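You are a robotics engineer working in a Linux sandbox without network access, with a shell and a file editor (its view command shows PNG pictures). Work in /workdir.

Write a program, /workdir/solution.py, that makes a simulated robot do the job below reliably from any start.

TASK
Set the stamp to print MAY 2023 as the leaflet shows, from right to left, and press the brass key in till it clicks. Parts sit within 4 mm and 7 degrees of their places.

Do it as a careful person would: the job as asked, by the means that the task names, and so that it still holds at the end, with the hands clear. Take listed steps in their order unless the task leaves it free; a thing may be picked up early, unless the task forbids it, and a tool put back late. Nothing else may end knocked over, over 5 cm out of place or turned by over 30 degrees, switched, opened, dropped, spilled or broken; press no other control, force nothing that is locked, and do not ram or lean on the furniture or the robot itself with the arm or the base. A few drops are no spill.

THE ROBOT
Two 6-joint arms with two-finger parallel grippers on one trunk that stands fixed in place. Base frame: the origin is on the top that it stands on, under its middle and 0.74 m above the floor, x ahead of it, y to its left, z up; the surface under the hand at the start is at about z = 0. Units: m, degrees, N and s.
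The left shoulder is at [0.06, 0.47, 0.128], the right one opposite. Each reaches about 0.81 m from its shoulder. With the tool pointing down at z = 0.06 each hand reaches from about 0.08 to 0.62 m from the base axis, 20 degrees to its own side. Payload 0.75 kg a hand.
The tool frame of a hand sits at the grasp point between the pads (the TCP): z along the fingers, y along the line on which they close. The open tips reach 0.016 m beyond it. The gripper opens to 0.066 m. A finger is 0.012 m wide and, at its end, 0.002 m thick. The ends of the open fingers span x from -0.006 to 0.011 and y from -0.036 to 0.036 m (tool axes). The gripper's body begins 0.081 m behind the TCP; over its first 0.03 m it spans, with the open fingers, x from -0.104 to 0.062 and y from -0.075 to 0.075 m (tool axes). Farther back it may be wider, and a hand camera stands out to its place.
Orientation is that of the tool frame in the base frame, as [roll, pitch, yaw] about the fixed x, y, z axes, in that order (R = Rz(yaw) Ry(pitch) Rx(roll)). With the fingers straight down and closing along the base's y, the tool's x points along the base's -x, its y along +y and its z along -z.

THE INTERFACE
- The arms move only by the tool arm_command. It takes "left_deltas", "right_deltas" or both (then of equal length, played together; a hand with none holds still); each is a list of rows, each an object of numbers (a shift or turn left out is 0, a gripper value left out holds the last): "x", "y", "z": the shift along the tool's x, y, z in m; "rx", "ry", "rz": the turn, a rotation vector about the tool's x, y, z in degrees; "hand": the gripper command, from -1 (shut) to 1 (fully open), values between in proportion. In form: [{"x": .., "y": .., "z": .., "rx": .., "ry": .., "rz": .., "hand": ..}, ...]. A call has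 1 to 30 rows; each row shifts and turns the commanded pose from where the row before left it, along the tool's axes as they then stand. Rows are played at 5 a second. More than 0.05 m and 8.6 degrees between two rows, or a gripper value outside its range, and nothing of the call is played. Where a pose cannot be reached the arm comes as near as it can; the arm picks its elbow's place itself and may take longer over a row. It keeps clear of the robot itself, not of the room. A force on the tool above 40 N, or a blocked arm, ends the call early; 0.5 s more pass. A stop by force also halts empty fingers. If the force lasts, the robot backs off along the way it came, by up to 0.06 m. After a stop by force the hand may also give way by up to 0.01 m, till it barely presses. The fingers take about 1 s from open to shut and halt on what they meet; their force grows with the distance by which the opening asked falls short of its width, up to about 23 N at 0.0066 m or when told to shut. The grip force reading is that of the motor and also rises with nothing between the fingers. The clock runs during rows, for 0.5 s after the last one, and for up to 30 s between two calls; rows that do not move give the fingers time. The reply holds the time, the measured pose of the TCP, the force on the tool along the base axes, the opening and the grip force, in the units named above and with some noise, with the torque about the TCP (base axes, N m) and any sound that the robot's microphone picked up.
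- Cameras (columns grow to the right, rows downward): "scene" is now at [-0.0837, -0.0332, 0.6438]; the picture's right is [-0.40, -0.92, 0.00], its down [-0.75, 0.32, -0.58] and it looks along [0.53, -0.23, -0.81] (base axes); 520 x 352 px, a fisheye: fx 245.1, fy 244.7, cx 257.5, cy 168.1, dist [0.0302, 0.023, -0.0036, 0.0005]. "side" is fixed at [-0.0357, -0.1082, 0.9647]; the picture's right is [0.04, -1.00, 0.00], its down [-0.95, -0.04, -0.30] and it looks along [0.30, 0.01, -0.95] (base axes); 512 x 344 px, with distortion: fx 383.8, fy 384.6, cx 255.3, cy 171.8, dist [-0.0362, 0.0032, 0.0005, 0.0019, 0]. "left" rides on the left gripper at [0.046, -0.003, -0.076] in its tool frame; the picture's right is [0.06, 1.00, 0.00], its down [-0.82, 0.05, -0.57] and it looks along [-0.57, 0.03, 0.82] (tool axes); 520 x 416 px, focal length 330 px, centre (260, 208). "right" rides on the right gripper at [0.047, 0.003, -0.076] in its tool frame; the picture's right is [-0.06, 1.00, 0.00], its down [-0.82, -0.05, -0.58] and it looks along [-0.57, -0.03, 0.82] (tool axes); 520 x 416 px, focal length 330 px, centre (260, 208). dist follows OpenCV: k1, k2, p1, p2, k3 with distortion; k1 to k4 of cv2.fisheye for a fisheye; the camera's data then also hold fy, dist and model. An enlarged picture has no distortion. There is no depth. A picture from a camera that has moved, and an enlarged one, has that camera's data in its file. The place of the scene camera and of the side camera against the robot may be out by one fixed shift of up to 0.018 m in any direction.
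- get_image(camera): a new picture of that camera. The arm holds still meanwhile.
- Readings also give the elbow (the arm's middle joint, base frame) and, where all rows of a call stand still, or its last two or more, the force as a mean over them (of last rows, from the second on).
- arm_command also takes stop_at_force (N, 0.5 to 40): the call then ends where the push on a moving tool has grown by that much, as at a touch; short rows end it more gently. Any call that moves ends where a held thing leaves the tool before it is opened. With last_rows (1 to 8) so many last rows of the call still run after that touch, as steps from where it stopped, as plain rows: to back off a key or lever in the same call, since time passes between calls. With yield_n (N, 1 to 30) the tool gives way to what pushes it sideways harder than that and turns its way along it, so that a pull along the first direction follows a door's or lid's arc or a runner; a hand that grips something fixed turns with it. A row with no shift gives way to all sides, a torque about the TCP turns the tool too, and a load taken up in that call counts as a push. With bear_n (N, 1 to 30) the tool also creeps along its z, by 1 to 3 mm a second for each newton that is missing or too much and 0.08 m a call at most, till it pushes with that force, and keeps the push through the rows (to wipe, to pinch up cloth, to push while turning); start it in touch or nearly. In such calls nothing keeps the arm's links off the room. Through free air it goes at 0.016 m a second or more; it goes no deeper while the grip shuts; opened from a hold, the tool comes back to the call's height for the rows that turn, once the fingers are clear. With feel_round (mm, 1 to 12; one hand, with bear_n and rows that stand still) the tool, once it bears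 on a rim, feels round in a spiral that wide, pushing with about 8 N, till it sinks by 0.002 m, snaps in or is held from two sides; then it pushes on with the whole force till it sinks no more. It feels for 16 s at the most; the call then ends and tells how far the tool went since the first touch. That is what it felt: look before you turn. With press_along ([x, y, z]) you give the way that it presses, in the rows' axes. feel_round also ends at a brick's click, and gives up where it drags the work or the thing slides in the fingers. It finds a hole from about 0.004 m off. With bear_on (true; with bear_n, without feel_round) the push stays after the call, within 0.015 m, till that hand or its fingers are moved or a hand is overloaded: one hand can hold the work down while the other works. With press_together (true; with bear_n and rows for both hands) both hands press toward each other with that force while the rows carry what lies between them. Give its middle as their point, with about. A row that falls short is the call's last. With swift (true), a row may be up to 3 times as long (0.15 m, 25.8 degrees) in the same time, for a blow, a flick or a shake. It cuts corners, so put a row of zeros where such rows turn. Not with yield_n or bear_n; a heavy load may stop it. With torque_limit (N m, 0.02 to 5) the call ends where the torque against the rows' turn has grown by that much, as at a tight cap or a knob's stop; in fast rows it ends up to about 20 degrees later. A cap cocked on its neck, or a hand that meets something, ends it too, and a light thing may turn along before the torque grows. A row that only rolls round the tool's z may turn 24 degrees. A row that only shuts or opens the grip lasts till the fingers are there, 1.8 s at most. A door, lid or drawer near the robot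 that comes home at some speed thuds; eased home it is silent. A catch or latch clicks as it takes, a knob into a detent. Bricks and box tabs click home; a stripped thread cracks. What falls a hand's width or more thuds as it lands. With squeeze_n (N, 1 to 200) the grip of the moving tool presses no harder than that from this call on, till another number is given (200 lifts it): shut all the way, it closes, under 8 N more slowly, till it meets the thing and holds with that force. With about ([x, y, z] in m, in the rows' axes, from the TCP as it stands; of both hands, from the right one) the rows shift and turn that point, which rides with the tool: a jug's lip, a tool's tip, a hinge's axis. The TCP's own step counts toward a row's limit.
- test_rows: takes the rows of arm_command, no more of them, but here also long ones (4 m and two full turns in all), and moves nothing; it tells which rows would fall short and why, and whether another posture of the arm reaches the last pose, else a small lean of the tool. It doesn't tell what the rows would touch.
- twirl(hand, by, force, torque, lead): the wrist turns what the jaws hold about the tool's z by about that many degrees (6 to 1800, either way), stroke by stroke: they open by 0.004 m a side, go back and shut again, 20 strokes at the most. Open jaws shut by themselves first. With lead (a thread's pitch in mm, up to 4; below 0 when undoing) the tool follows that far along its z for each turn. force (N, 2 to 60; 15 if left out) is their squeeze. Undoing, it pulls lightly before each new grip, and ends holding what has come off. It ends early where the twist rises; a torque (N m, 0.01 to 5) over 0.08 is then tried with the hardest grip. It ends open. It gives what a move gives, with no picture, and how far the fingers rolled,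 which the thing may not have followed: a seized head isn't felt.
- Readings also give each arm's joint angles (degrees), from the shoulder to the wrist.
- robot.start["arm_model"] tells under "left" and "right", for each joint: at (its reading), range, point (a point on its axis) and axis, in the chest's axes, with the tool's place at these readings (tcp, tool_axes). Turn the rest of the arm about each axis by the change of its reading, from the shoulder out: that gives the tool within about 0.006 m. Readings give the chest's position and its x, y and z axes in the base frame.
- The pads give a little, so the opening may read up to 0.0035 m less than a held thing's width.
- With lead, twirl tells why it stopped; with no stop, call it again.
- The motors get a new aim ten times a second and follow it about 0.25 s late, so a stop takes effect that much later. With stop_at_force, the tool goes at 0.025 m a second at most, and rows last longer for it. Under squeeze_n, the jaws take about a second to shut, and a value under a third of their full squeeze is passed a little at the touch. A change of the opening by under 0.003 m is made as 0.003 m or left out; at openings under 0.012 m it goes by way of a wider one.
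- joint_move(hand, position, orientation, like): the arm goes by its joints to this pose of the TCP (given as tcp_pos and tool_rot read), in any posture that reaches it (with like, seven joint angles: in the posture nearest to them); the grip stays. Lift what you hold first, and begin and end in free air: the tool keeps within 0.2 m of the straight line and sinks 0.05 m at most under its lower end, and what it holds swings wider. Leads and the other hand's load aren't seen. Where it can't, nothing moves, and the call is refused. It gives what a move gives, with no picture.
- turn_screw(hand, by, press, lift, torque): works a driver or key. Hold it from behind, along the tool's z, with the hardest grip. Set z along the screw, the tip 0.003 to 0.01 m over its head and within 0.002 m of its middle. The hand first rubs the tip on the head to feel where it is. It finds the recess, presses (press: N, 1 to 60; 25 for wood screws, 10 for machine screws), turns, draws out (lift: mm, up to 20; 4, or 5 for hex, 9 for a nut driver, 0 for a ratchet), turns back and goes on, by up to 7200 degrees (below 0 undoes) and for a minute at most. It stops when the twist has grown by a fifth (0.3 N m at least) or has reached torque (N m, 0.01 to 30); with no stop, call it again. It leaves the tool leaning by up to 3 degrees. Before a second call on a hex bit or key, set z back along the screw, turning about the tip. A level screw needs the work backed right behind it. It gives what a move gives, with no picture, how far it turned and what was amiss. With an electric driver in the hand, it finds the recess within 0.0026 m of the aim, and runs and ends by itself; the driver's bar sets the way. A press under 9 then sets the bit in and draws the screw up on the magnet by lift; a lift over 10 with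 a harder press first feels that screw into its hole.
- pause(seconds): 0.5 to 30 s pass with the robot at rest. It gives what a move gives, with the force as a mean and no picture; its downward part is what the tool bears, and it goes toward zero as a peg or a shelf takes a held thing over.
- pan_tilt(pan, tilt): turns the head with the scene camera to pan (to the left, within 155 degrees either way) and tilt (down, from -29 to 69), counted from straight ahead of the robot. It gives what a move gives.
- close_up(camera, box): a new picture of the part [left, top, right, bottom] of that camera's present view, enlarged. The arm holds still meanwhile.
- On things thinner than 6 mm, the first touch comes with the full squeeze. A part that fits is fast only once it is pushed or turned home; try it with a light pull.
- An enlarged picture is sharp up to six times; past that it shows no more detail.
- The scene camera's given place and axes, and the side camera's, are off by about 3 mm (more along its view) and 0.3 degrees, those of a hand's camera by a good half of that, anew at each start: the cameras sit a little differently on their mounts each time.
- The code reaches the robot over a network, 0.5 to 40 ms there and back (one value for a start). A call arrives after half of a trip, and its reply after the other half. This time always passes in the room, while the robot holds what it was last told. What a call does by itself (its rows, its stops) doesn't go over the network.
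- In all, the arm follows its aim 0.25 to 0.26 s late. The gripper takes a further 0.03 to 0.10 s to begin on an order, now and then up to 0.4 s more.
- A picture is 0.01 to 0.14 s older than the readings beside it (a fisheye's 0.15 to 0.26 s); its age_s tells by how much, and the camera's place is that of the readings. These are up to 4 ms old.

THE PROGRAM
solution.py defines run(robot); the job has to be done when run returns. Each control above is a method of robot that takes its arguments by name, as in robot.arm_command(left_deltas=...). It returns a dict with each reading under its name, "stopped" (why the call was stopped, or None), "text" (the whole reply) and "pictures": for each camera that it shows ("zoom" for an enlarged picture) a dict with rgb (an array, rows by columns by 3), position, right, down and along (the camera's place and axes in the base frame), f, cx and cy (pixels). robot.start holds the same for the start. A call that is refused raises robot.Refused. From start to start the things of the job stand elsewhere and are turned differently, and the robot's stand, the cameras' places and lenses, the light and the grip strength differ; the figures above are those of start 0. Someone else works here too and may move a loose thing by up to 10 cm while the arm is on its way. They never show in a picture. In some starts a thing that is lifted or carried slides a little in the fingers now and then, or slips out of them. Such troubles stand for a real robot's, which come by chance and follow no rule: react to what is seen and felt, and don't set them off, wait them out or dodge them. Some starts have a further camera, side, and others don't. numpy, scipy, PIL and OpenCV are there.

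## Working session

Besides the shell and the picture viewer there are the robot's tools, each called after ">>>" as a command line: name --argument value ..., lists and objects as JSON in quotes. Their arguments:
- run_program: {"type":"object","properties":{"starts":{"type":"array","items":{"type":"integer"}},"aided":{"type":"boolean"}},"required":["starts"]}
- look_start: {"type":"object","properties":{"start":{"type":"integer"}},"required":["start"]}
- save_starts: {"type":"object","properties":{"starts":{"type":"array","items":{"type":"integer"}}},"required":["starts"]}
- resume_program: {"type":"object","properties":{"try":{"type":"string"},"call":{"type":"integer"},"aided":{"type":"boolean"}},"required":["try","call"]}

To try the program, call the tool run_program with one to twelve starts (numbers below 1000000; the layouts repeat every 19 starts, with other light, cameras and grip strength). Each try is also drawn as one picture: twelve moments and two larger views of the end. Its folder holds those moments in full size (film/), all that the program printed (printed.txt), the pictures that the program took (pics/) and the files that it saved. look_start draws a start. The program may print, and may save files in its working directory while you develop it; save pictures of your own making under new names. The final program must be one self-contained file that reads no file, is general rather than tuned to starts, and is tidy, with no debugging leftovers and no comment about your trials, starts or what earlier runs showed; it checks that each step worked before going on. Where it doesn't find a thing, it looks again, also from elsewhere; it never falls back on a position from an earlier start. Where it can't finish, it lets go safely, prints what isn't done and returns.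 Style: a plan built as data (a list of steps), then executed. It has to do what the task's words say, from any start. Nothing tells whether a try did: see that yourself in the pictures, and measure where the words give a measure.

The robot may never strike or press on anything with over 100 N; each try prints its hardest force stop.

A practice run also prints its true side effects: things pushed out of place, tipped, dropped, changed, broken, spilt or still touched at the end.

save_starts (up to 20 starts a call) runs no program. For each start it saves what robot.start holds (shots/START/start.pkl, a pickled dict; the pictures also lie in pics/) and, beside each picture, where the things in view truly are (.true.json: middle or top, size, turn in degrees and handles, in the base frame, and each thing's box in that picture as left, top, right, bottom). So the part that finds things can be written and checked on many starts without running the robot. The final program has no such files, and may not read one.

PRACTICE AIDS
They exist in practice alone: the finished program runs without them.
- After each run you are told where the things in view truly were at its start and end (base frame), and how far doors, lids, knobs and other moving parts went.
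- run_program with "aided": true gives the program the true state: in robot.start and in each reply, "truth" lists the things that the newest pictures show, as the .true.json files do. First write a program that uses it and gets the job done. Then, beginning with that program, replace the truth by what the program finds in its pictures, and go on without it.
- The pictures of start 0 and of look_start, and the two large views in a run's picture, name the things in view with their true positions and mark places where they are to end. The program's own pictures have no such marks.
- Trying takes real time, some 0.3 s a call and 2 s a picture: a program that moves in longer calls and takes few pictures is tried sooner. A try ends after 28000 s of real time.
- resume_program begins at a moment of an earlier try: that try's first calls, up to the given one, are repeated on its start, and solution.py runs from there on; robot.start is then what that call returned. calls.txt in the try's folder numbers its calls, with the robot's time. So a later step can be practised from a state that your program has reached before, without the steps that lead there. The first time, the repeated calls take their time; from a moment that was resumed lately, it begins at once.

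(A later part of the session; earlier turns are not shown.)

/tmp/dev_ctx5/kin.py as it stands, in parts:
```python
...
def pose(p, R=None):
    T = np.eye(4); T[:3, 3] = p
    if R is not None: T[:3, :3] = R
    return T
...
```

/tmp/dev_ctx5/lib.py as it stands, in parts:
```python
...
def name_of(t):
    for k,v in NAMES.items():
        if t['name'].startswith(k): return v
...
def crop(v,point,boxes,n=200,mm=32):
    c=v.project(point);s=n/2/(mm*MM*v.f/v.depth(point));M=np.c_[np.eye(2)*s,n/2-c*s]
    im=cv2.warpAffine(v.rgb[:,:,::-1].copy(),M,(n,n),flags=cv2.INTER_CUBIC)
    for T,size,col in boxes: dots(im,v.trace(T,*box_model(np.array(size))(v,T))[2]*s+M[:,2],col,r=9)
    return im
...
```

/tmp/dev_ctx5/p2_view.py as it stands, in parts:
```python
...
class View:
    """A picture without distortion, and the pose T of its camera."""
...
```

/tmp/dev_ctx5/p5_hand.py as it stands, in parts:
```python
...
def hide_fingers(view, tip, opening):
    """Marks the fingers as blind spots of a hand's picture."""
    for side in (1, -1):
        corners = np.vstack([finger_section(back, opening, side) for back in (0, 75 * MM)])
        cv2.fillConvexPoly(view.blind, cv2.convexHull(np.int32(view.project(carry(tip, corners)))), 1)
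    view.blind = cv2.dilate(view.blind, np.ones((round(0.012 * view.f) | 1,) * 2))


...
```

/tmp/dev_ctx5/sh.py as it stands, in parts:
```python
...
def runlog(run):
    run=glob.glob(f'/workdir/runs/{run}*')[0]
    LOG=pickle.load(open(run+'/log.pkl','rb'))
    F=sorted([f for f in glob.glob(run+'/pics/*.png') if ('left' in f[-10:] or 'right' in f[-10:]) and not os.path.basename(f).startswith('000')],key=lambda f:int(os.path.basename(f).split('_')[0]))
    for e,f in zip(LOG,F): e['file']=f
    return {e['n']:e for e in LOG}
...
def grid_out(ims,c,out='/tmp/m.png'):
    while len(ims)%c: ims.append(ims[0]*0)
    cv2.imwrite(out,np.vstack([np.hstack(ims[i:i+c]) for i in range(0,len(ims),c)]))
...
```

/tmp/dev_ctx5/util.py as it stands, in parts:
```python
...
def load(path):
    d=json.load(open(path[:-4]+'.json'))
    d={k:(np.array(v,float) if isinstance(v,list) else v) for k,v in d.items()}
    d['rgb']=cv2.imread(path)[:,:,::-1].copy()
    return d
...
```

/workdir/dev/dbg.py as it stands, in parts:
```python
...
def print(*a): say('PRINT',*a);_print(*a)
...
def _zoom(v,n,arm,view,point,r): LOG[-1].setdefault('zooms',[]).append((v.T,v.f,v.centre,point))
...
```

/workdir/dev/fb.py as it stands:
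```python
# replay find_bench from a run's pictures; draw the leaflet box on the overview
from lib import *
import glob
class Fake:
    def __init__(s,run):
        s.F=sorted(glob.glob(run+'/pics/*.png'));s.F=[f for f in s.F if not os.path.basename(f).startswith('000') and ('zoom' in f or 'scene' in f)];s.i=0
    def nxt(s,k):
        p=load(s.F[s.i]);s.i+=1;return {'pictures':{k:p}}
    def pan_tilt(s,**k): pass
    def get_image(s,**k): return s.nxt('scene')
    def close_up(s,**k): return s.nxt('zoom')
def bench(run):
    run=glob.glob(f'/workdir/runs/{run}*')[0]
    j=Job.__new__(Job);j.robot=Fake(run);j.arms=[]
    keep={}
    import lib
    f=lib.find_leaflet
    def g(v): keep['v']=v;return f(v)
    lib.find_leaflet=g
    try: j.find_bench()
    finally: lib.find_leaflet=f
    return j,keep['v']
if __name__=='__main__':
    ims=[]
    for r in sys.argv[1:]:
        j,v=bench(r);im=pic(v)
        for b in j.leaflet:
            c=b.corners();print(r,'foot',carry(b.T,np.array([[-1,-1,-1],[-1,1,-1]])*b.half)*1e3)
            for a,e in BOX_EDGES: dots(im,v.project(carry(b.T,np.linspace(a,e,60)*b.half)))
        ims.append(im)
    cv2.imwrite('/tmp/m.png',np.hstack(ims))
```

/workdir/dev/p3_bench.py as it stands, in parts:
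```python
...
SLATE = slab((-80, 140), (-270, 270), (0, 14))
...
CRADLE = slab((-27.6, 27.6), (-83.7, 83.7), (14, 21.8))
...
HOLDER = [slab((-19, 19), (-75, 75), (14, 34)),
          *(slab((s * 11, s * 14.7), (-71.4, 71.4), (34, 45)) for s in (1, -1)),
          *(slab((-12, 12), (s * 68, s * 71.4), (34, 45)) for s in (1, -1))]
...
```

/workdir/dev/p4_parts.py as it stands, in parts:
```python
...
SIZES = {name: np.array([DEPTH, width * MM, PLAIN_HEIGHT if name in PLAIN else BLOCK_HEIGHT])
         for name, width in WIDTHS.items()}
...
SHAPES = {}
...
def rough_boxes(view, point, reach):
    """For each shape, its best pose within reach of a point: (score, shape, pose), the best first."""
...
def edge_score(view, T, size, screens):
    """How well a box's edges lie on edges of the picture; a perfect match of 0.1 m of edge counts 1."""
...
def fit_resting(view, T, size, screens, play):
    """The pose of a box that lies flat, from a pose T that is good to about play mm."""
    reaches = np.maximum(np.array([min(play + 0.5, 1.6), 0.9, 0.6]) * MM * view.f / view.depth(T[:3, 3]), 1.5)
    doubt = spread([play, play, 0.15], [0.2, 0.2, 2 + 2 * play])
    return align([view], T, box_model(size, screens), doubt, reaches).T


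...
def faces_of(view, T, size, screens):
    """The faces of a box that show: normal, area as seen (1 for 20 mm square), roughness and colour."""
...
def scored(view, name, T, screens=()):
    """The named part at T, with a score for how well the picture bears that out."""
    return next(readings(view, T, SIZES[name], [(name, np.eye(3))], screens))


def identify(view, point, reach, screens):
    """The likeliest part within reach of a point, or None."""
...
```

View /tmp/m.png

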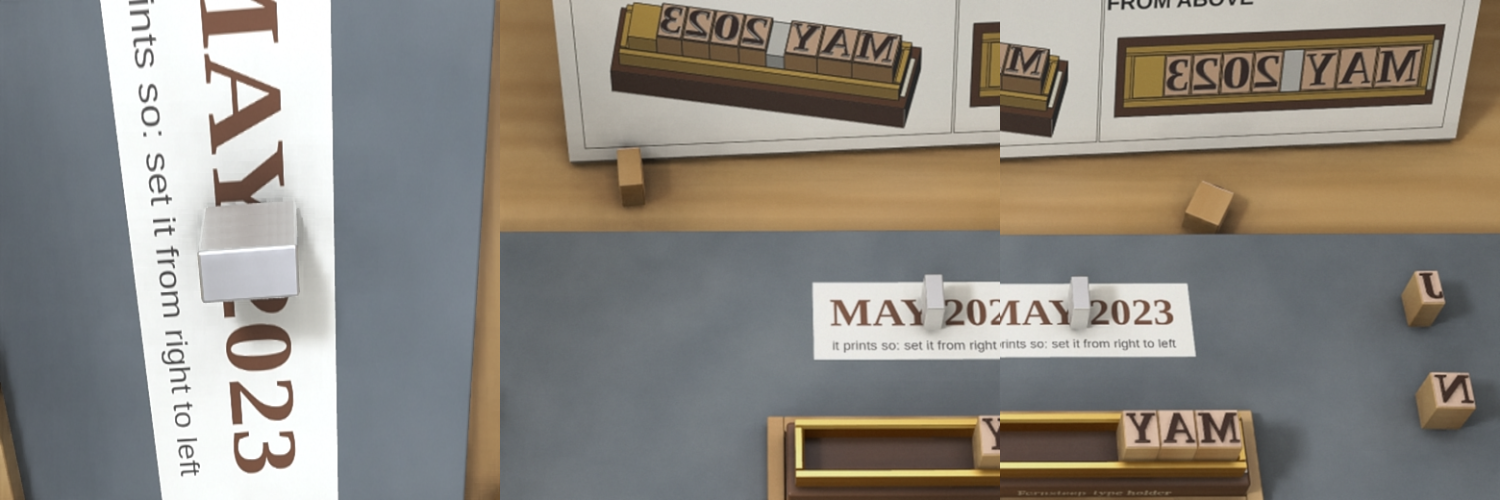

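```bash
cd /workdir/dev; cat > t1.py <<'E'
from sh import *
import fb
L=runlog('029_start33');e=L[347]
T,f,c,pt=e['zooms'][0]
v=View(load('/workdir/runs/029_start33/pics/383_zoom.png'),T);hide_fingers(v,e['tip'],e['opening']);v.log-=e['tint']
print(pt*1e3,[ (t['name'],np.array(t['centre'])-e['holder'],t.get('tilt'),t.get('yaw')) for t in e['truth'] if 'spacer' in t['name']])
def show(v,T):
    size=SIZES['spacer'];T=fit_resting(v,T,size,[SLATE],1.5)
    print(T[:3,3]*1e3,'edge',edge_score(v,T,size,[SLATE]),'score',scored(v,'spacer',T,[SLATE]).score,[(f.normal,round(f.area,2),round(f.roughness,2),np.exp(f.colour)-25) for f in faces_of(v,T,size,[SLATE])])
    return crop(v,T[:3,3],[(T,size,(0,255,0))],400)
T0=pose([.091,-.001,.0245])
ims=[show(v,T0)]
r=rough_boxes(v,pt,.01);print([(round(s,3),np.array(sh)*1e3,T[:3,3]*1e3) for s,sh,T in r if SHAPES[sh][0][0]=='spacer'])
p=identify(v,pt,.01,[CRADLE,*HOLDER]);print(p and (p.name,p.score,p.place))
j,_=fb.bench('029_start33')
for n in (387,388):
    w=View(load(f'/workdir/runs/029_start33/pics/{n}_zoom.png'),j.head);w.log-=j.tint
    ims.append(show(w,T0))
    r=rough_boxes(w,np.array([.094,0,.024]),.016);print([(round(s,3),np.array(sh)*1e3,T[:3,3]*1e3) for s,sh,T in r if SHAPES[sh][0][0]=='spacer'])
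    p=identify(w,np.array([.094,0,.024]),.016,[CRADLE,*HOLDER]);print(p and (p.name,p.score,p.place))
grid_out(ims,3)
E
python3 t1.py
```

```text
[90.   0.  24.5] [('blank spacer', array([0.09, 0.  , 0.03]), 0, -90.0)]
[90.15  0.21 24.5 ] edge 0.2339071816760404 score 0.2339071816760404 [(array([0., 1., 0.]), np.float64(0.36), np.float32(0.16), array([198.15, 183.26, 170.45], dtype=float32)), (array([0., 0., 1.]), np.float64(0.41), np.float32(0.09), array([206.32, 195.6 , 190.76], dtype=float32))]
[(np.float32(0.038), array([21.,  9., 20.]), array([89.33,  0.58, 24.  ])), (np.float32(0.036), array([20.,  9., 21.]), array([94.47, -7.77, 24.5 ])), (np.float32(0.032), array([21., 20.,  9.]), array([90.59, -0.16, 18.5 ])), (np.float32(0.032), array([20., 21.,  9.]), array([91.6 ,  4.21, 18.5 ])), (np.float32(0.018), array([ 9., 21., 20.]), array([96.8 ,  9.39, 24.  ])), (np.float32(0.017), array([ 9., 20., 21.]), array([93.29,  7.68, 24.5 ]))]
None
[89.87  0.28 24.49] edge 0.27567920232485726 score 0.27567920232485726 [(array([-1., -0., -0.]), np.float64(0.24), np.float32(0.1), array([194.55, 182.3 , 169.26], dtype=float32)), (array([0., 0., 1.]), np.float64(0.38), np.float32(0.07), array([212.14, 199.63, 193.19], dtype=float32))]
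[(np.float32(0.039), array([21., 20.,  9.]), array([ 92.36, -15.91,  18.5 ])), (np.float32(0.037), array([20., 21.,  9.]), array([ 92.36, -15.91,  18.5 ])), (np.float32(0.029), array([ 9., 21., 20.]), array([ 89.84, -15.8 ,  24.  ])), (np.float32(0.027), array([ 9., 20., 21.]), array([ 87.91, -14.22,  24.5 ])), (np.float32(0.023), array([20.,  9., 21.]), array([89.6 ,  0.31, 24.5 ])), (np.float32(0.022), array([21.,  9., 20.]), array([89.09,  0.29, 24.  ]))]
None
[90.02  0.32 24.49] edge 0.3224759332965099 score 0.3224759332965099 [(array([-1., -0., -0.]), np.float64(0.24), np.float32(0.11), array([194.19, 182.42, 169.11], dtype=float32)), (array([0., 0., 1.]), np.float64(0.38), np.float32(0.07), array([211.89, 199.65, 193.17], dtype=float32))]
[(np.float32(0.039), array([21., 20.,  9.]), array([ 92.36, -15.91,  18.5 ])), (np.float32(0.038), array([20., 21.,  9.]), array([ 82.55, -15.22,  18.5 ])), (np.float32(0.032), array([ 9., 21., 20.]), array([ 89.84, -15.8 ,  24.  ])), (np.float32(0.029), array([ 9., 20., 21.]), array([ 88.72, -14.97,  24.5 ])), (np.float32(0.026), array([20.,  9., 21.]), array([89.61,  1.01, 24.5 ])), (np.float32(0.024), array([21.,  9., 20.]), array([89.09,  0.29, 24.  ]))]
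None
```

View /tmp/m.png

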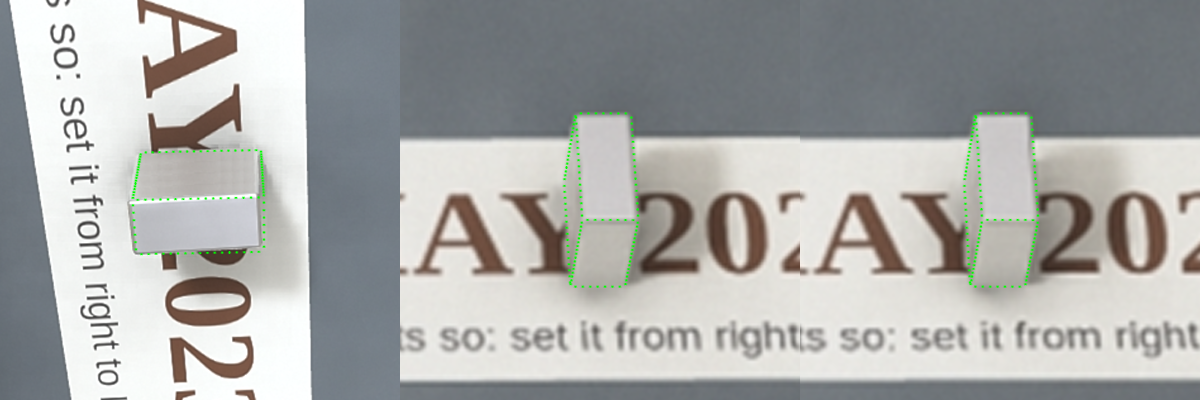

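```bash
cd /workdir/dev; cat sz.py hr.py sl.py; grep -h "inspect.*spacer" ../runs/02[5-9]*/dbg.txt | cut -c1-170
```

```text
from sh import *
import lib,re
from multiprocessing import Pool
def one(run):
    L=runlog(run);d=glob.glob(f'/workdir/runs/{run}*')[0];out=[]
    Z_={int(os.path.basename(f).split('_')[0]):f for f in glob.glob(d+'/pics/*zoom.png')}
    for l in open(d+'/dbg.txt'):
        m=re.search(r'#(\d+)\] inspect \w+ \w+ -> (\w+) (\S+) up \[(.*?)\] \[(.*?)\]',l)
        if not m or float(m[3])<.45: continue
        n=int(m[1]);e=L.get(n-1)
        if not e: continue
        n=int(os.path.basename(e['file']).split('_')[0])+1
        T,f,c,pt=e['zooms'][0];v=View(load(Z_[n]),T);hide_fingers(v,e['tip'],e['opening']);v.log-=e['tint']
        scr=[Box(T,2*h) for T,h in e['screens'] if np.linalg.norm(T[:3,3]-pt)>.005]+[SLATE]+HOLDER
        p=identify(v,np.array(m[5].split(),float)*MM,6*MM,scr)
        if not p or p.name!=m[2]: continue
        size=p.size.copy();T=p.T;low=p.box.corners()[:,2].min()
        for it in range(2):
          for ax in range(3):
            best=[]
            for dd in np.arange(-1,1.01,.2)*MM/(1+it):
                s=size.copy();s[ax]+=dd;T2=T.copy();T2[2,3]+=low-Box(T2,s).corners()[:,2].min();T2=fit_resting(v,T2,s,scr,.4)
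                best.append((edge_score(v,T2,s,scr),s,T2))
            _,size,T=max(best,key=lambda b:b[0])
        out.append((p.name,p.upright,size*1e3))
    return out
if __name__=='__main__':
    runs=[os.path.basename(r) for a in sys.argv[1:] for r in sorted(glob.glob(f'/workdir/runs/{a}*'))]
    with Pool(2) as P: R=sum(P.map(one,runs),[])
    for n in SIZES:
        S=np.array([s for k,u,s in R if k==n])
        if len(S): print(n,len(S),'median',np.median(S,0),'mad',np.median(abs(S-np.median(S,0)),0))
# replay the held-part fits of runs against the truth
from sh import *
import lib
from multiprocessing import Pool
def true_at(e,name,near):
    c=[np.array(t['centre'])-e['holder'] for t in e['truth'] or [] if name_of(t)==name]
    return min(c,key=lambda p:np.linalg.norm(p-near)) if c and e['holder'] is not None else None
def one(run):
    L=list(runlog(run).values());out=[];held=None
    for i,e in enumerate(L):
        if not e['held']: continue
        v=view_of(e);name=e['held'][0];scr=[Box(T,2*h) for T,h in e['screens']]+[CRADLE]+HOLDER
        if e.get('fit') is None:
            T=e['tip']@lib.between_pads(e['held'][1]);P=e['tip']@e['held'][1]
            T=fit_resting(v,pose(T[:3,3],P[:3,:3]),SIZES[name],scr+[SLATE],1)
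            held=Part(name,lib.between_pads(inverse(e['tip'])@T),scored(v,name,T,scr+[SLATE]).score);continue
        if held is None: continue
        held=lib.fit_held(v,e['tip'],held,scr);w=(e['tip']@held.T)[:3,3];t=true_at(e,name,w)
        if t is not None and np.linalg.norm(t-w)<.02:
            up=(e['tip']@held.T)[:3,2]*(name not in PLAIN)
            out.append((run,e['n'],name,(w+up*.0006-t)*1e3,held.score))
    return out
if __name__=='__main__':
    runs=[os.path.basename(r) for a in sys.argv[1:] for r in sorted(glob.glob(f'/workdir/runs/{a}*')) if os.path.exists(r+'/log.pkl')]
    with Pool(2) as P: R=sum(P.map(one,runs),[])
    E=np.array([r[3] for r in R]);print(len(R),'mean',E.mean(0),'rms',np.sqrt((E**2).mean(0)),'>2:',(abs(E).max(1)>2).sum(),'>3:',(abs(E).max(1)>3).sum(),'score',np.mean([r[4] for r in R]))
    print(' '.join(f'{r[0][-7:]}#{r[1]}:{r[2]}{np.round(r[3]).astype(int)}' for r in R if abs(r[3]).max()>3))
import re,glob,sys
for r in [r for a in sys.argv[1:] for r in sorted(glob.glob(f'/workdir/runs/{a}*'))]:
    try: L=open(r+'/dbg.txt').read().split('\n')
    except: continue
    for l in L:
        m=re.search(r'slid \[(.*?)\]',l)
        if m:
            v=[float(x) for x in m[1].split()]
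            if max(map(abs,v[:3]))>1.6 or abs(v[3])>3: print(r[-11:],l[:150])
        m=re.search(r'ERR \[(.*?)\]',l)
        if m and 'held' in l:
            v=[float(x) for x in m[1].split()]
            if 2.2<max(map(abs,v))<30: print(r[-11:],'E',l[:150])
[390s #277] inspect right key -> key 0.6 up [-0. -1.  0.] [90.2 -3.9 21. ] moved [ 0.2 -3.9 -0. ] {'spacer': -0.31} ERR [ 0.2 -0.9 -0. ] tilt 90 yaw 90.0
[228s #181] inspect left spacer -> spacer 0.59 up [-0.  0. -1.] [116.  176.7  24.5] moved [ 1.  -0.6 -0. ] {} ERR [ 1.  -0.3 -0.5] tilt 0 yaw -7.0
[243s #184] inspect right spacer -> spacer 0.56 up [ 0.  0. -1.] [108.7 -85.4  24.5] moved [ 0.5 -0.7 -0. ] {} ERR [ 0.7 -0.4 -0.5] tilt 0 yaw -17.0
[301s #233] inspect left spacer -> spacer 0.6 up [-0.  0. -1.] [ 68.  127.6  24.5] moved [-0.1  0.3 -0. ] {} ERR [-0.   0.6 -0.5] tilt 0 yaw -157.0
[328s #261] inspect right spacer -> spacer 0.64 up [-0. -0.  1.] [113.1 -11.   24.5] moved [-0.2 -0.1 -0. ] {} ERR [ 0.1 -0.  -0.5] tilt 0 yaw 127.0
[292s #238] inspect left spacer -> spacer 0.45 up [-0. -1.  0.] [-35.3 288.5   4.5] moved [-0.4  1.5 -0. ] {'key': -0.33} ERR [-1.3  1.5 -0.5] tilt 90 yaw 177.0
[348s #275] inspect right spacer -> spacer 0.52 up [-0.  0. -1.] [ 92.1 -10.2  24.5] moved [ 2.1 -0.2  0. ] {} ERR [ 0.1 -0.2 -0.5] tilt 0 yaw -120.0
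[249s #207] inspect right spacer -> spacer 0.57 up [ 0. -0. -1.] [-67.2 -70.2  24.5] moved [ 0.1 -0.   0. ] {} ERR [-0.2 -0.2 -0.5] tilt 0 yaw -136.0
[288s #241] inspect left spacer -> spacer 0.56 up [ 0.  0. -1.] [ 80.5 119.8  24.5] moved [ 0.5 -0.2  0. ] {} ERR [ 0.5  0.8 -0.5] tilt 0 yaw -135.0
[321s #271] inspect left spacer -> spacer 0.56 up [ 0.  0. -1.] [ 80.1 119.5  24.5] moved [ 0.1 -0.5  0. ] {} ERR [ 0.1  0.5 -0.5] tilt 0 yaw -135.0
[251s #186] inspect right spacer -> spacer 0.66 up [-0. -1.  0.] [-110.5  -51.5    4.5] moved [-0.6  0.2  0. ] {} ERR [-0.5  0.5 -0.5] tilt 90 yaw -173.0
[290s #216] inspect right spacer -> spacer 0.55 up [-0. -1. -0.] [90.9 -1.4 18.5] moved [ 0.9 -1.4 -0. ] {} ERR [ 0.9 -0.4 -0.5] tilt 90 yaw 138.0
[330s #246] inspect right spacer -> spacer 0.58 up [-0.  0.  1.] [  39.7 -129.9   24.5] moved [-0.3  0.1 -0. ] {} ERR [-0.3 -0.9 -0.5] tilt 0 yaw -30.0
[428s #318] inspect right spacer -> spacer 0.69 up [-0.  0.  1.] [ 72.1 102.2  24.5] moved [-0.   0.1 -0. ] {} ERR [ 0.1  0.2 -0.5] tilt 0 yaw 97.0
[278s #200] inspect right spacer -> spacer 0.73 up [-0. -1. -0.] [162.4 -10.1   4.5] moved [-0.1 -0.2 -0. ] {} ERR [ 0.4 -0.1 -0.5] tilt 90 yaw 143.0
[328s #232] inspect right spacer -> spacer 0.89 up [ 0. -1. -0.] [ -60.  -139.8   18.5] moved [ 0.   0.2 -0. ] {} ERR [ 0.  -0.8 -0.5] tilt 90 yaw 133.0
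[369s #262] inspect right spacer -> spacer 0.66 up [-0.  0.  1.] [ -60.1 -200.5   24.5] moved [-0.1 -0.5 -0. ] {} ERR [-0.1 -0.5 -0.5] tilt 180 yaw 135.0
[446s #325] inspect right spacer -> spacer 0.54 up [ 0. -0.  1.] [91.5 20.2 24.5] moved [ 1.5  0.2 -0. ] {} ERR [ 0.5  0.2 -0.5] tilt 180 yaw -89.0
[425s #321] inspect right spacer -> spacer 0.45 up [-0. -0. -1.] [74.9 20.4 24.5] moved [-0.3  0.5 -0. ] {} ERR [-0.1  0.4 -0.5] tilt 0 yaw 25.0
[336s #246] inspect right spacer -> spacer 0.46 up [ 0. -0. -1.] [ 90.5 -12.7  24.5] moved [-0.1  0.4 -0. ] {} ERR [ 0.5  0.3 -0.5] tilt 0 yaw 174.0
[371s #278] inspect right spacer -> spacer 0.58 up [ 0. -0. -1.] [90.4 -9.4 24.5] moved [0.4 0.6 0. ] {} ERR [ 0.4 -0.4 -0.5] tilt 0 yaw 165.0
```

```bash
cd /workdir/runs; awk '/#(89|9[0-9])[0-9]\]/' 029_start43/dbg.txt | cut -c1-200 | tail -22; python3 ../dev/sl.py 027 029 | grep -v start43 | cut -c1-150
```

```text
[1165s #896]   held key 0.24>0.35 slid [ 0.1 -0.  -0.4 -4.8] at [-0.3 60.  61.1] lean 0 ERR [-0.3  1.   1.1] tilt 177 yaw -90.0
[1174s #901]   lower 2 [ 1.2  1.2 13.5  0.6 -0.3  0.1] F [1.8 3.  8.9]
[1174s #902]   held key 0.35>0.09 slid [ 0.  -0.3  0.1 -0.2] at [ 1.4 60.  57.5] lean 5 ERR [-0.6  1.   1.5] tilt 180 yaw -90.0
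[1183s #909]   held key 0.09>0.11 slid [ 0.   0.  -0.  -0.1] at [ 0.2 61.1 62.2] lean 5 ERR [0.2 1.1 1.2] tilt 180 yaw -90.0
[1190s #915]   settle 6 [-0.4 -1.7  0.1 -0.5  0.2 -0.1]
[1193s #917]   lower 2 [ 0.9  3.1 13.   0.8 -0.4  0. ] F [ 4.1  8.6 15.4]
[1193s #918]   held key 0.11>0.18 slid [ 0.1 -0.  -1.9 -3.6] at [ 1.6 61.9 59. ] lean 6 ERR [-0.4  0.9  3. ] tilt 179 yaw -90.0
[1214s #929]   held key 0.18>0.14 slid [-0.2  0.1  0.9 -0.9] at [90.3  0.4 50.4] lean 9 ERR [1.3 0.4 1.4] tilt 178 yaw -165.0
[1223s #937]   lower 8 [ 1.5  1.   1.5  0.4 -0.4 -0.2] F [ 3.   4.  15.9]
[1235s #944] inspect right key -> key 0.61 up [-0. -0. -1.] [90.9  0.8 24.5] moved [ 0.9  0.8 -0. ] {} ERR [-0.1 -0.2 -0.5] tilt 180 yaw -165.0
[1246s #953]   shut right 0.0187 32.5
[1248s #955] STOPPED stopped in row 7 (right hand): the held thing left the tool; the commanded pose is now the measured one
[1250s #957] RESYNC
[1250s #957] PRINT the right arm was stopped: stopped in row 7 (right hand): the held thing left the tool; the commanded pose is now the measured one; looking again
[1254s #967] survey key(115,-66|0.49) U(-30,235|1.17) 4(30,236|0.89) N(30,-180|1.19) J(90,-180|0.81) spacer(198,221|0.32)
[1290s #972] inspect right key -> key 0.3 up [ 0.  0. -1.] [115.4 -66.2  24.5] moved [ 0.2 -0.5  0. ] {'3': -0.36, '2': -0.39} ERR [-0.6 -0.2  0.5] tilt 90 yaw -149.0
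[1300s #981]   shut right 0.0199 32.9
[1316s #992]   shut right 0.0129 32.8
[1318s #995]   held key 0.36>0.22 slid [ 0.2 -0.2  0.2 -0.2] at [114.8 -68.  105.8] lean -45 ERR [ 0.8 -1.  -0.2] tilt 90 yaw -147.0
027_start20 [439s #360]   held 2 0.43>0.68 slid [-3.1 -0.   5.3 -0.1] at [ 46.2  90.9 102.9] lean -5 ERR [-1.8  0.9 -4.5] tilt 0 yaw 157.0
027_start20 E [439s #360]   held 2 0.43>0.68 slid [-3.1 -0.   5.3 -0.1] at [ 46.2  90.9 102.9] lean -5 ERR [-1.8  0.9 -4.5] tilt 0 yaw 157.0
027_start20 E [446s #364]   held 2 0.68>0.48 slid [-0.   0.2 -0.1  0.8] at [ 0.2 38.1 86. ] lean -5 ERR [ 0.2 -1.9 -4.4] tilt 0 yaw -90.0
027_start20 E [449s #367]   held 2 0.48>0.53 slid [-0.   0.2 -0.3  0.6] at [ 0.4 37.6 63.6] lean -6 ERR [ 0.4 -2.4 -4.8] tilt 1 yaw -90.0
027_start20 [456s #374]   held 2 0.53>0.70 slid [ 2.2 -0.1 -4.6 -3.2] at [-0.2 38.2 49.3] lean -6 ERR [ 0.8  1.2 -0.1] tilt 1 yaw -90.0
027_start20 [557s #453]   held key -0.09>0.29 slid [ 1.9 -0.1  2.  -1. ] at [ 79. 122.  43.] lean -50 ERR [ 0.  0. -0.] tilt 1 yaw 15.0
027_start25 [225s #170]   held A 0.76>0.89 slid [-0.6 -0.2  1.8 -1.1] at [ -20.8 -238.3  106.9] lean 0 ERR [ 1.2 -0.3 -1.5] tilt 1 yaw -30.0
027_start25 E [273s #210]   held Y 0.70>0.77 slid [-0.1 -0.1  0.5 -1.3] at [ -0.1 -12.1  83.9] lean 21 ERR [-0.1 -0.1  2.5] tilt 1 yaw -90.0
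027_start25 E [275s #212]   held Y 0.77>0.76 slid [ 0.1 -0.1 -0.2 -0.3] at [ -0.4 -14.5  67.2] lean 22 ERR [-0.4 -0.5  2.8] tilt 1 yaw -90.0
027_start25 E [283s #220]   held Y 0.76>0.76 slid [-0.  -0.1  0.  -0. ] at [  0.5 -15.7  48.8] lean 22 ERR [-0.5  0.3  2.4] tilt 1 yaw -90.0
027_start25 [447s #368]   held 2 0.56>0.56 slid [-0.4  0.1  5.1 -0. ] at [ 0.4 39.3 80. ] lean -5 ERR [-0.6 -1.7 -2.4] tilt 1 yaw -90.0
027_start25 E [447s #368]   held 2 0.56>0.56 slid [-0.4  0.1  5.1 -0. ] at [ 0.4 39.3 80. ] lean -5 ERR [-0.6 -1.7 -2.4] tilt 1 yaw -90.0
027_start25 E [450s #370]   held 2 0.56>0.65 slid [-0.   0.1 -0.1  0.2] at [ 0.3 37.6 66.6] lean -5 ERR [-0.7 -1.4 -2.8] tilt 1 yaw -90.0
027_start25 E [456s #376]   held 2 0.65>0.51 slid [-0.  -0.  -0.3 -0.2] at [ 0.4 36.1 43.9] lean -5 ERR [-0.6 -0.9 -2.5] tilt 0 yaw -90.0
027_start25 [608s #502]   held key 0.35>0.25 slid [ -0.2   0.3  -2.7 -12.9] at [ 0.5 58.7 46.4] lean -5 ERR [-0.5 -0.3  1.4] tilt 180 yaw -90.0
027_start28 [116s #84]   held M 0.41>0.28 slid [ 0.1 -0.   2.1  0.9] at [80.9 39.4 43. ] lean 1 ERR [-0.1  0.4 -1. ] tilt 91 yaw -73.0
027_start28 [397s #328]   held 2 0.63>0.72 slid [ 0.4 -0.  -1.9 -8.5] at [-0.1  7.5 48.5] lean 5 ERR [-0.1  0.5  2.1] tilt 0 yaw -90.0
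027_start40 [174s #143]   held A 0.43>0.49 slid [-0.9 -0.1  1.6 -7.2] at [  1.4 150.9 103.9] lean 34 ERR [ 0.4 -0.1 -2.1] tilt 89 yaw 71.0
027_start40 [275s #225]   held Y 0.91>0.86 slid [ 0.2  0.1 -1.1 -4.5] at [  0.1 -16.2  46.4] lean -1 ERR [ 0.1 -0.2  0. ] tilt 1 yaw -90.0
027_start40 [323s #258]   held spacer 0.41>0.26 slid [-0.  -0.1  0.1 -5.8] at [81.1 49.2 46.3] lean -54 ERR [ 0.1  0.2 -0.7] tilt 1 yaw -105.0
027_start40 [361s #289]   held spacer 0.30>0.48 slid [-2.2 -0.   4.8  1.4] at [93.1 -9.  96.8] lean -5 ERR [ 1.1  2.  -4.2] tilt 1 yaw -121.0
027_start40 E [361s #289]   held spacer 0.30>0.48 slid [-2.2 -0.   4.8  1.4] at [93.1 -9.  96.8] lean -5 ERR [ 1.1  2.  -4.2] tilt 1 yaw -121.0
027_start40 E [369s #293]   held spacer 0.48>0.06 slid [ 0.1 -0.   0.5 -0.8] at [-0.7 -0.8 81.4] lean -7 ERR [ 0.3 -2.8 -4.6] tilt 2 yaw 90.0
027_start40 E [373s #295]   held spacer 0.06>0.03 slid [ 0.   0.2  0.  -0.3] at [-1.  -1.7 63.5] lean -7 ERR [-0.  -2.7 -4.5] tilt 1 yaw 90.0
027_start40 E [380s #302]   held spacer 0.03>-0.02 slid [ 0.  -0.1  0.  -0.1] at [-0.1 -5.  43.2] lean -6 ERR [-0.1 -3.  -4.8] tilt 1 yaw 90.0
027_start40 [409s #329]   held 2 0.61>0.76 slid [-0.1 -0.   2.4 -1.4] at [ 0.5 13.2 83.3] lean -11 ERR [ 0.5  1.2 -2.1] tilt 1 yaw -90.0
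027_start40 E [421s #338]   held 2 0.68>0.52 slid [ 0.  -0.1  0.1  0.5] at [ 0.3  7.5 44.7] lean -9 ERR [ 0.3  0.5 -2.7] tilt 1 yaw -90.0
027_start40 [476s #380]   held 0 0.70>0.78 slid [ 0.2  0.1 -2.1 -4.1] at [ 0.2 21.4 49.4] lean 10 ERR [0.2 0.4 2. ] tilt 0 yaw 90.0
027_start40 [742s #610]   held key 0.29>0.41 slid [-0.9  0.1  1.8 -0.6] at [ 89.5 100.4  43.3] lean 1 ERR [-0.5  0.4 -1.7] tilt 179 yaw 15.0
029_start23 [352s #297]   held spacer 0.20>0.45 slid [ 2.5 -0.  -2.4  7.9] at [ 0.5 -5.1 47.8] lean 40 ERR [ 0.5 -0.1  2.8] tilt 0 yaw -90.0
029_start23 E [352s #297]   held spacer 0.20>0.45 slid [ 2.5 -0.  -2.4  7.9] at [ 0.5 -5.1 47.8] lean 40 ERR [ 0.5 -0.1  2.8] tilt 0 yaw -90.0
029_start23 [632s #527]   held key 0.29>0.44 slid [-2.4  0.   5.   2.2] at [ 155.8 -163.9  112.3] lean 0 ERR [-1.2  0.1 -4.7] tilt 180 yaw -10.0
029_start23 E [632s #527]   held key 0.29>0.44 slid [-2.4  0.   5.   2.2] at [ 155.8 -163.9  112.3] lean 0 ERR [-1.2  0.1 -4.7] tilt 180 yaw -10.0
029_start23 E [640s #532]   held key 0.44>0.13 slid [0.  0.1 0.2 0. ] at [89.4 -0.4 49.7] lean -2 ERR [ 1.4  1.6 -5.3] tilt 178 yaw -120.0
029_start23 [694s #578]   held key 0.25>0.40 slid [ -0.2  -0.   -4.9 -11.5] at [ 0.3 59.  49.8] lean 26 ERR [0.3 2.  5.8] tilt 180 yaw -90.0
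029_start23 E [694s #578]   held key 0.25>0.40 slid [ -0.2  -0.   -4.9 -11.5] at [ 0.3 59.  49.8] lean 26 ERR [0.3 2.  5.8] tilt 180 yaw -90.0
029_start23 E [709s #588]   held key 0.40>-0.01 slid [ 0.2  0.  -0.3 -0.7] at [89.2 -1.1 51.6] lean 37 ERR [2.2 1.9 4.6] tilt 169 yaw -136.0
029_start23 E [760s #631]   held key 0.09>0.09 slid [-0.1 -0.   0.3  0.4] at [ 0.  60.  66.5] lean 25 ERR [ 0.   1.  -2.5] tilt 174 yaw -90.0
029_start23 E [774s #640]   held key 0.09>0.03 slid [ 0.  -0.  -0.2  1. ] at [ 0.  57.9 64.4] lean 25 ERR [ 0.   0.9 -4.6] tilt 171 yaw -90.0
029_start23 E [785s #648]   held key 0.03>0.11 slid [-0.  -0.   0.   0.2] at [-0.5 60.1 64.5] lean 23 ERR [ 0.5  1.1 -4.5] tilt 173 yaw -90.0
029_start23 [798s #657]   held key 0.11>0.02 slid [-3.1 -0.   2.9  8.5] at [ 0.2 59.4 58.2] lean 24 ERR [ 0.2  2.4 -9.8] tilt 166 yaw -90.0
029_start23 E [798s #657]   held key 0.11>0.02 slid [-3.1 -0.   2.9  8.5] at [ 0.2 59.4 58.2] lean 24 ERR [ 0.2  2.4 -9.8] tilt 166 yaw -90.0
029_start23 [810s #666]   held key 0.02>0.12 slid [-0.2  0.1  3.3 -3.1] at [89.6 -0.6 50.6] lean 14 ERR [  0.6   3.4 -13.4] tilt 175 yaw -90.0
029_start23 E [810s #666]   held key 0.02>0.12 slid [-0.2  0.1  3.3 -3.1] at [89.6 -0.6 50.6] lean 14 ERR [  0.6   3.4 -13.4] tilt 175 yaw -90.0
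029_start23 E [817s #672]   held key 0.12>-0.12 slid [ 0.2  0.  -0.6 -0.2] at [-0.7 63.2 82.5] lean 18 ERR [  0.3   2.2 -12.5] tilt 172 yaw -90.0
029_start23 E [820s #674]   held key -0.12>-0.07 slid [ 0.1  0.  -0.4 -0.4] at [-0.7 62.1 65.7] lean 18 ERR [  0.3   2.1 -11.3] tilt 172 yaw -90.0
029_start23 [826s #679]   held key -0.07>-0.08 slid [ 2.9  0.1 -9.3  3.2] at [ 0.6 57.3 67.1] lean 19 ERR [ 0.6  2.3 -1.9] tilt 171 yaw -90.0
029_start23 E [826s #679]   held key -0.07>-0.08 slid [ 2.9  0.1 -9.3  3.2] at [ 0.6 57.3 67.1] lean 19 ERR [ 0.6  2.3 -1.9] tilt 171 yaw -90.0
029_start23 [840s #689]   held key -0.08>0.09 slid [-3.1 -0.  10.5 -4. ] at [89.3  0.8 38.2] lean 15 ERR [  4.3   0.8 -12.8] tilt 175 yaw -150.0
029_start23 E [840s #689]   held key -0.08>0.09 slid [-3.1 -0.  10.5 -4. ] at [89.3  0.8 38.2] lean 15 ERR [  4.3   0.8 -12.8] tilt 175 yaw -150.0
029_start23 E [848s #695]   held key 0.09>0.02 slid [ 0.1  0.2 -0.3  0.5] at [88.1  0.1 51.5] lean 19 ERR [  0.1   2.1 -13.5] tilt 171 yaw -90.0
029_start32 [267s #198]   held spacer 0.07>0.04 slid [-0.8 -0.2  2.7  5.7] at [-110.5  -52.3  105.1] lean 20 ERR [-0.5 -0.3 -1.9] tilt 90 yaw 52.0
029_start32 [342s #258]   held spacer 0.40>0.25 slid [ 0.   0.   1.8 -0.3] at [  39.9 -130.3  104.4] lean 0 ERR [-0.1 -0.3  0.4] tilt 3 yaw -30.0
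029_start32 E [477s #372]   held 0 0.78>0.78 slid [-1.  -0.   1.1 -0. ] at [  90.1 -100.8   50.1] lean 40 ERR [ 1.1 -0.8  2.7] tilt 1 yaw 135.0
029_start32 [738s #574]   held key 0.29>0.40 slid [-0.4  0.   2.7 -1. ] at [ -1.  168.3  48.6] lean 41 ERR [ 0.  -0.7  0.6] tilt 1 yaw 61.0
029_start33 [124s #81]   held M 0.68>1.05 slid [ 0.4 -0.   2.6  0.9] at [  0.8 -51.1  81.7] lean 0 ERR [-0.2 -0.1  0.3] tilt 2 yaw -90.0
029_start35 [401s #289]   held spacer 0.18>0.23 slid [ 0.3  0.  -2.3 -2.7] at [ 0.8 -2.  56. ] lean 1 ERR [-0.2  0.   1. ] tilt 177 yaw -90.0
029_start35 [416s #300]   held spacer 0.17>0.19 slid [ 0.2  0.1 -2.6 -5.3] at [ 0.7 -1.3 57.6] lean 4 ERR [-0.3  0.7  2.6] tilt 175 yaw -90.0
029_start35 E [416s #300]   held spacer 0.17>0.19 slid [ 0.2  0.1 -2.6 -5.3] at [ 0.7 -1.3 57.6] lean 4 ERR [-0.3  0.7  2.6] tilt 175 yaw -90.0
029_start35 E [430s #310]   held spacer 0.19>0.17 slid [-0.   0.   0.1  0.1] at [91.1 21.3 51.4] lean 9 ERR [0.1 1.3 3.4] tilt 177 yaw -90.0
```

```bash
cd /workdir/dev; cat > t1.py <<'E'
from sh import *
L=runlog('029_start43')
for n,e in L.items():
    if 500<n<600:
        print(n,e['tip'][:3,3]*1e3,[(name_of(t),(np.array(t['centre'])-e['holder'])*1e3,t.get('tilt'),t.get('yaw')) for t in e['truth'] if name_of(t) in('3','key')])
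M=pickle.load(open('/workdir/runs/029_start43/moves.pkl','rb'))
for m in M:
    if 536<m['n']<582: print(m['n'],round(m['t']),m['tip'][:3,3]*1e3,(m['cmd'][:3,3]-m['tip'][:3,3])*1e3,m['force'])
E
python3 t1.py; C=4 python3 sh.py 029_start43 538 548 563 570
```

```text
502 [ -31.6  -311.59  109.44] [('3', array([ 0., 45., 47.]), 0, -90.0), ('key', array([ -32., -311.,  109.]), 90, -75.0)]
507 [91.41 -0.33 53.05] [('3', array([ 0., 45., 47.]), 0, -90.0), ('key', array([91.,  1., 53.]), 179, -75.0)]
519 [ 87.6   24.46 109.04] [('3', array([ 0., 45., 47.]), 0, -90.0), ('key', array([91.,  1., 25.]), 180, -75.0)]
526 [92.76 -0.48 60.2 ] [('3', array([ 0., 45., 47.]), 0, -90.0), ('key', array([91.,  1., 25.]), 180, -75.0)]
530 [91.55 -2.4  28.31] [('3', array([ 0., 45., 47.]), 0, -90.0), ('key', array([91.,  1., 24.]), 180, -75.0)]
532 [ 91.23  -3.09 103.96] [('3', array([ 0., 45., 47.]), 0, -90.0), ('key', array([ 90.,   0., 100.]), 179, -75.0)]
536 [ 1.62 66.67 81.83] [('3', array([ 0., 45., 47.]), 0, -90.0), ('key', array([ 2., 64., 78.]), 180, 90.0)]
538 [ 0.3  63.8  69.66] [('3', array([ 0., 45., 47.]), 0, -90.0), ('key', array([ 0., 61., 66.]), 180, 90.0)]
548 [-0.03 60.14 48.65] [('3', array([ 0., 44., 47.]), 0, -90.0), ('key', array([ 0., 57., 45.]), 180, 90.0)]
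558 [92.03  1.28 50.63] [('3', array([ 0., 62., 48.]), 32, -90.0), ('key', array([91., -1., 46.]), 170, 75.0)]
563 [ 0.35 66.53 82.22] [('3', array([ 0., 62., 48.]), 32, -90.0), ('key', array([ 0., 63., 78.]), 179, 90.0)]
570 [ 0.8  63.29 66.57] [('3', array([ 0., 52., 40.]), 90, -32.0), ('key', array([ 1., 61., 63.]), 178, 90.0)]
580 [ 1.45 63.88 59.48] [('3', array([ 0., 52., 40.]), 91, 74.0), ('key', array([ 1., 61., 56.]), 179, 90.0)]
587 [ 0.83 63.48 65.58] [('3', array([ 0., 51., 40.]), 90, 14.0), ('key', array([ 1., 60., 63.]), 176, 90.0)]
597 [ 2.17 62.97 59.55] [('3', array([ 0., 52., 40.]), 90, 90.0), ('key', array([ 2., 60., 56.]), 180, 90.0)]
537 688 [-0.02 63.7  69.73] [-1.42 -0.24  5.22] [ 8.4 16.7  0.2]
539 689 [-0.56 62.31 63.78] [-1.09 -0.57  5.81] [ 8.  15.8  0.1]
540 690 [ 0.01 60.94 64.49] [-1.11  0.22  5.09] [ 7.5 16.7  0.2]
541 691 [ 0.21 60.92 65.29] [-1.27  0.82  4.3 ] [-3.  -4.9 -0.7]
542 692 [ 0.21 61.02 65.38] [-1.33  1.33  4.21] [-3.5 -4.5  0.2]
543 692 [ 1.03 62.37 69.18] [-2.21  0.49  0.41] [ -6.6 -15.2  -2.9]
544 693 [ 0.47 62.26 61.68] [-2.46 -0.05  2.75] [0.8 0.7 2.1]
545 694 [ 0.27 62.69 60.58] [-2.44 -0.78 -0.64] [0.5 3.3 3.8]
546 696 [-0.35 61.43 55.18] [-1.92 -0.07  0.26] [1.4 3.8 3.1]
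547 697 [-0.65 60.29 48.77] [-1.4   1.17  2.18] [-4.  -7.6 -0.3]
549 700 [ 0.27 61.9  52.76] [-2.16 -0.61  0.21] [ 2.5  7.1 -1.4]
550 702 [-0.48 59.81 50.96] [-1.7  -0.28  2.35] [ 4.9 10.7 -1.9]
551 703 [-0.54 60.54 53.36] [-1.19 -0.69  4.32] [ 0.9  2.1 -5.4]
552 704 [-0.05 60.52 56.25] [-1.18 -1.09  5.62] [-0.1  2.1 -6.1]
553 706 [  0.33  59.06 109.17] [-1.72  0.04  6.39] [-1.8 -0.3 -6.9]
555 707 [92.48  2.83 94.54] [-1.87 -0.95  5.46] [11.  13.3  0.5]
556 709 [92.9   3.41 62.47] [-3.05 -1.78 -1.22] [1.5 1.5 2.9]
557 710 [91.4   1.48 50.78] [-2.75 -0.71 -1.01] [2.3 2.2 3.4]
559 714 [ 91.62   0.32 103.24] [-2.33  0.47  5.52] [-0.8  0.2 -5.9]
561 716 [ 2.69 69.05 99.87] [-2.58 -0.23  0.13] [ -7.1 -16.3  -4.4]
562 717 [ 0.24 65.97 82.08] [-2.38 -0.06  5.43] [ 9.1 17.3  0.5]
564 720 [-0.01 66.68 76.62] [-2.54 -2.71 -1.5 ] [ 7.6 14.5  4.3]
565 722 [-0.22 66.44 76.07] [-1.66 -3.82 -7.46] [ 4.2 11.2  3.8]
566 723 [ 0.06 66.09 75.25] [ -1.77  -5.8  -14.11] [-5.  -6.3  8.5]
567 724 [ 0.45 60.89 60.51] [-2.18 -2.72 -6.13] [-0.7  3.6 10.4]
568 726 [ 0.86 61.45 60.82] [-2.68 -0.76 -0.84] [ 7.2 13.   5. ]
569 727 [ 0.37 63.2  66.92] [-2.5  -0.5  -1.55] [-2.7 -6.3 -4.4]
571 728 [ 0.02 62.65 61.12] [-2.59 -1.33  0.79] [ 5.3 12.   0.3]
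572 729 [-0.08 62.35 60.62] [-2.36 -1.77  1.28] [ 7.3 15.4  1.9]
573 729 [-0.32 61.12 60.83] [-1.93 -1.02  2.86] [ 7.3 14.5  1.1]
574 730 [ 0.76 62.65 60.93] [-2.5  -1.96  2.77] [ 0.   0.2 -1.3]
575 732 [ 0.02 59.87 60.73] [-2.15  0.09  2.96] [ 7.8 14.9  1. ]
576 733 [ 0.14 61.96 64.24] [-2.13 -0.36  1.18] [-5.2 -9.5 -2.2]
577 734 [ 0.4  62.08 61.24] [-2.31 -0.56 -0.32] [1.8 2.1 4.7]
578 735 [ 0.75 63.46 59.74] [-2.72 -2.09 -3.31] [ 3.1  7.4 10.6]
579 736 [ 0.82 63.92 59.34] [-3.04 -3.41 -7.39] [ 0.   1.6 12.8]
581 740 [ 0.91 63.58 60.14] [-2.97 -2.96 -7.09] [0.1 0.8 2.7]
```

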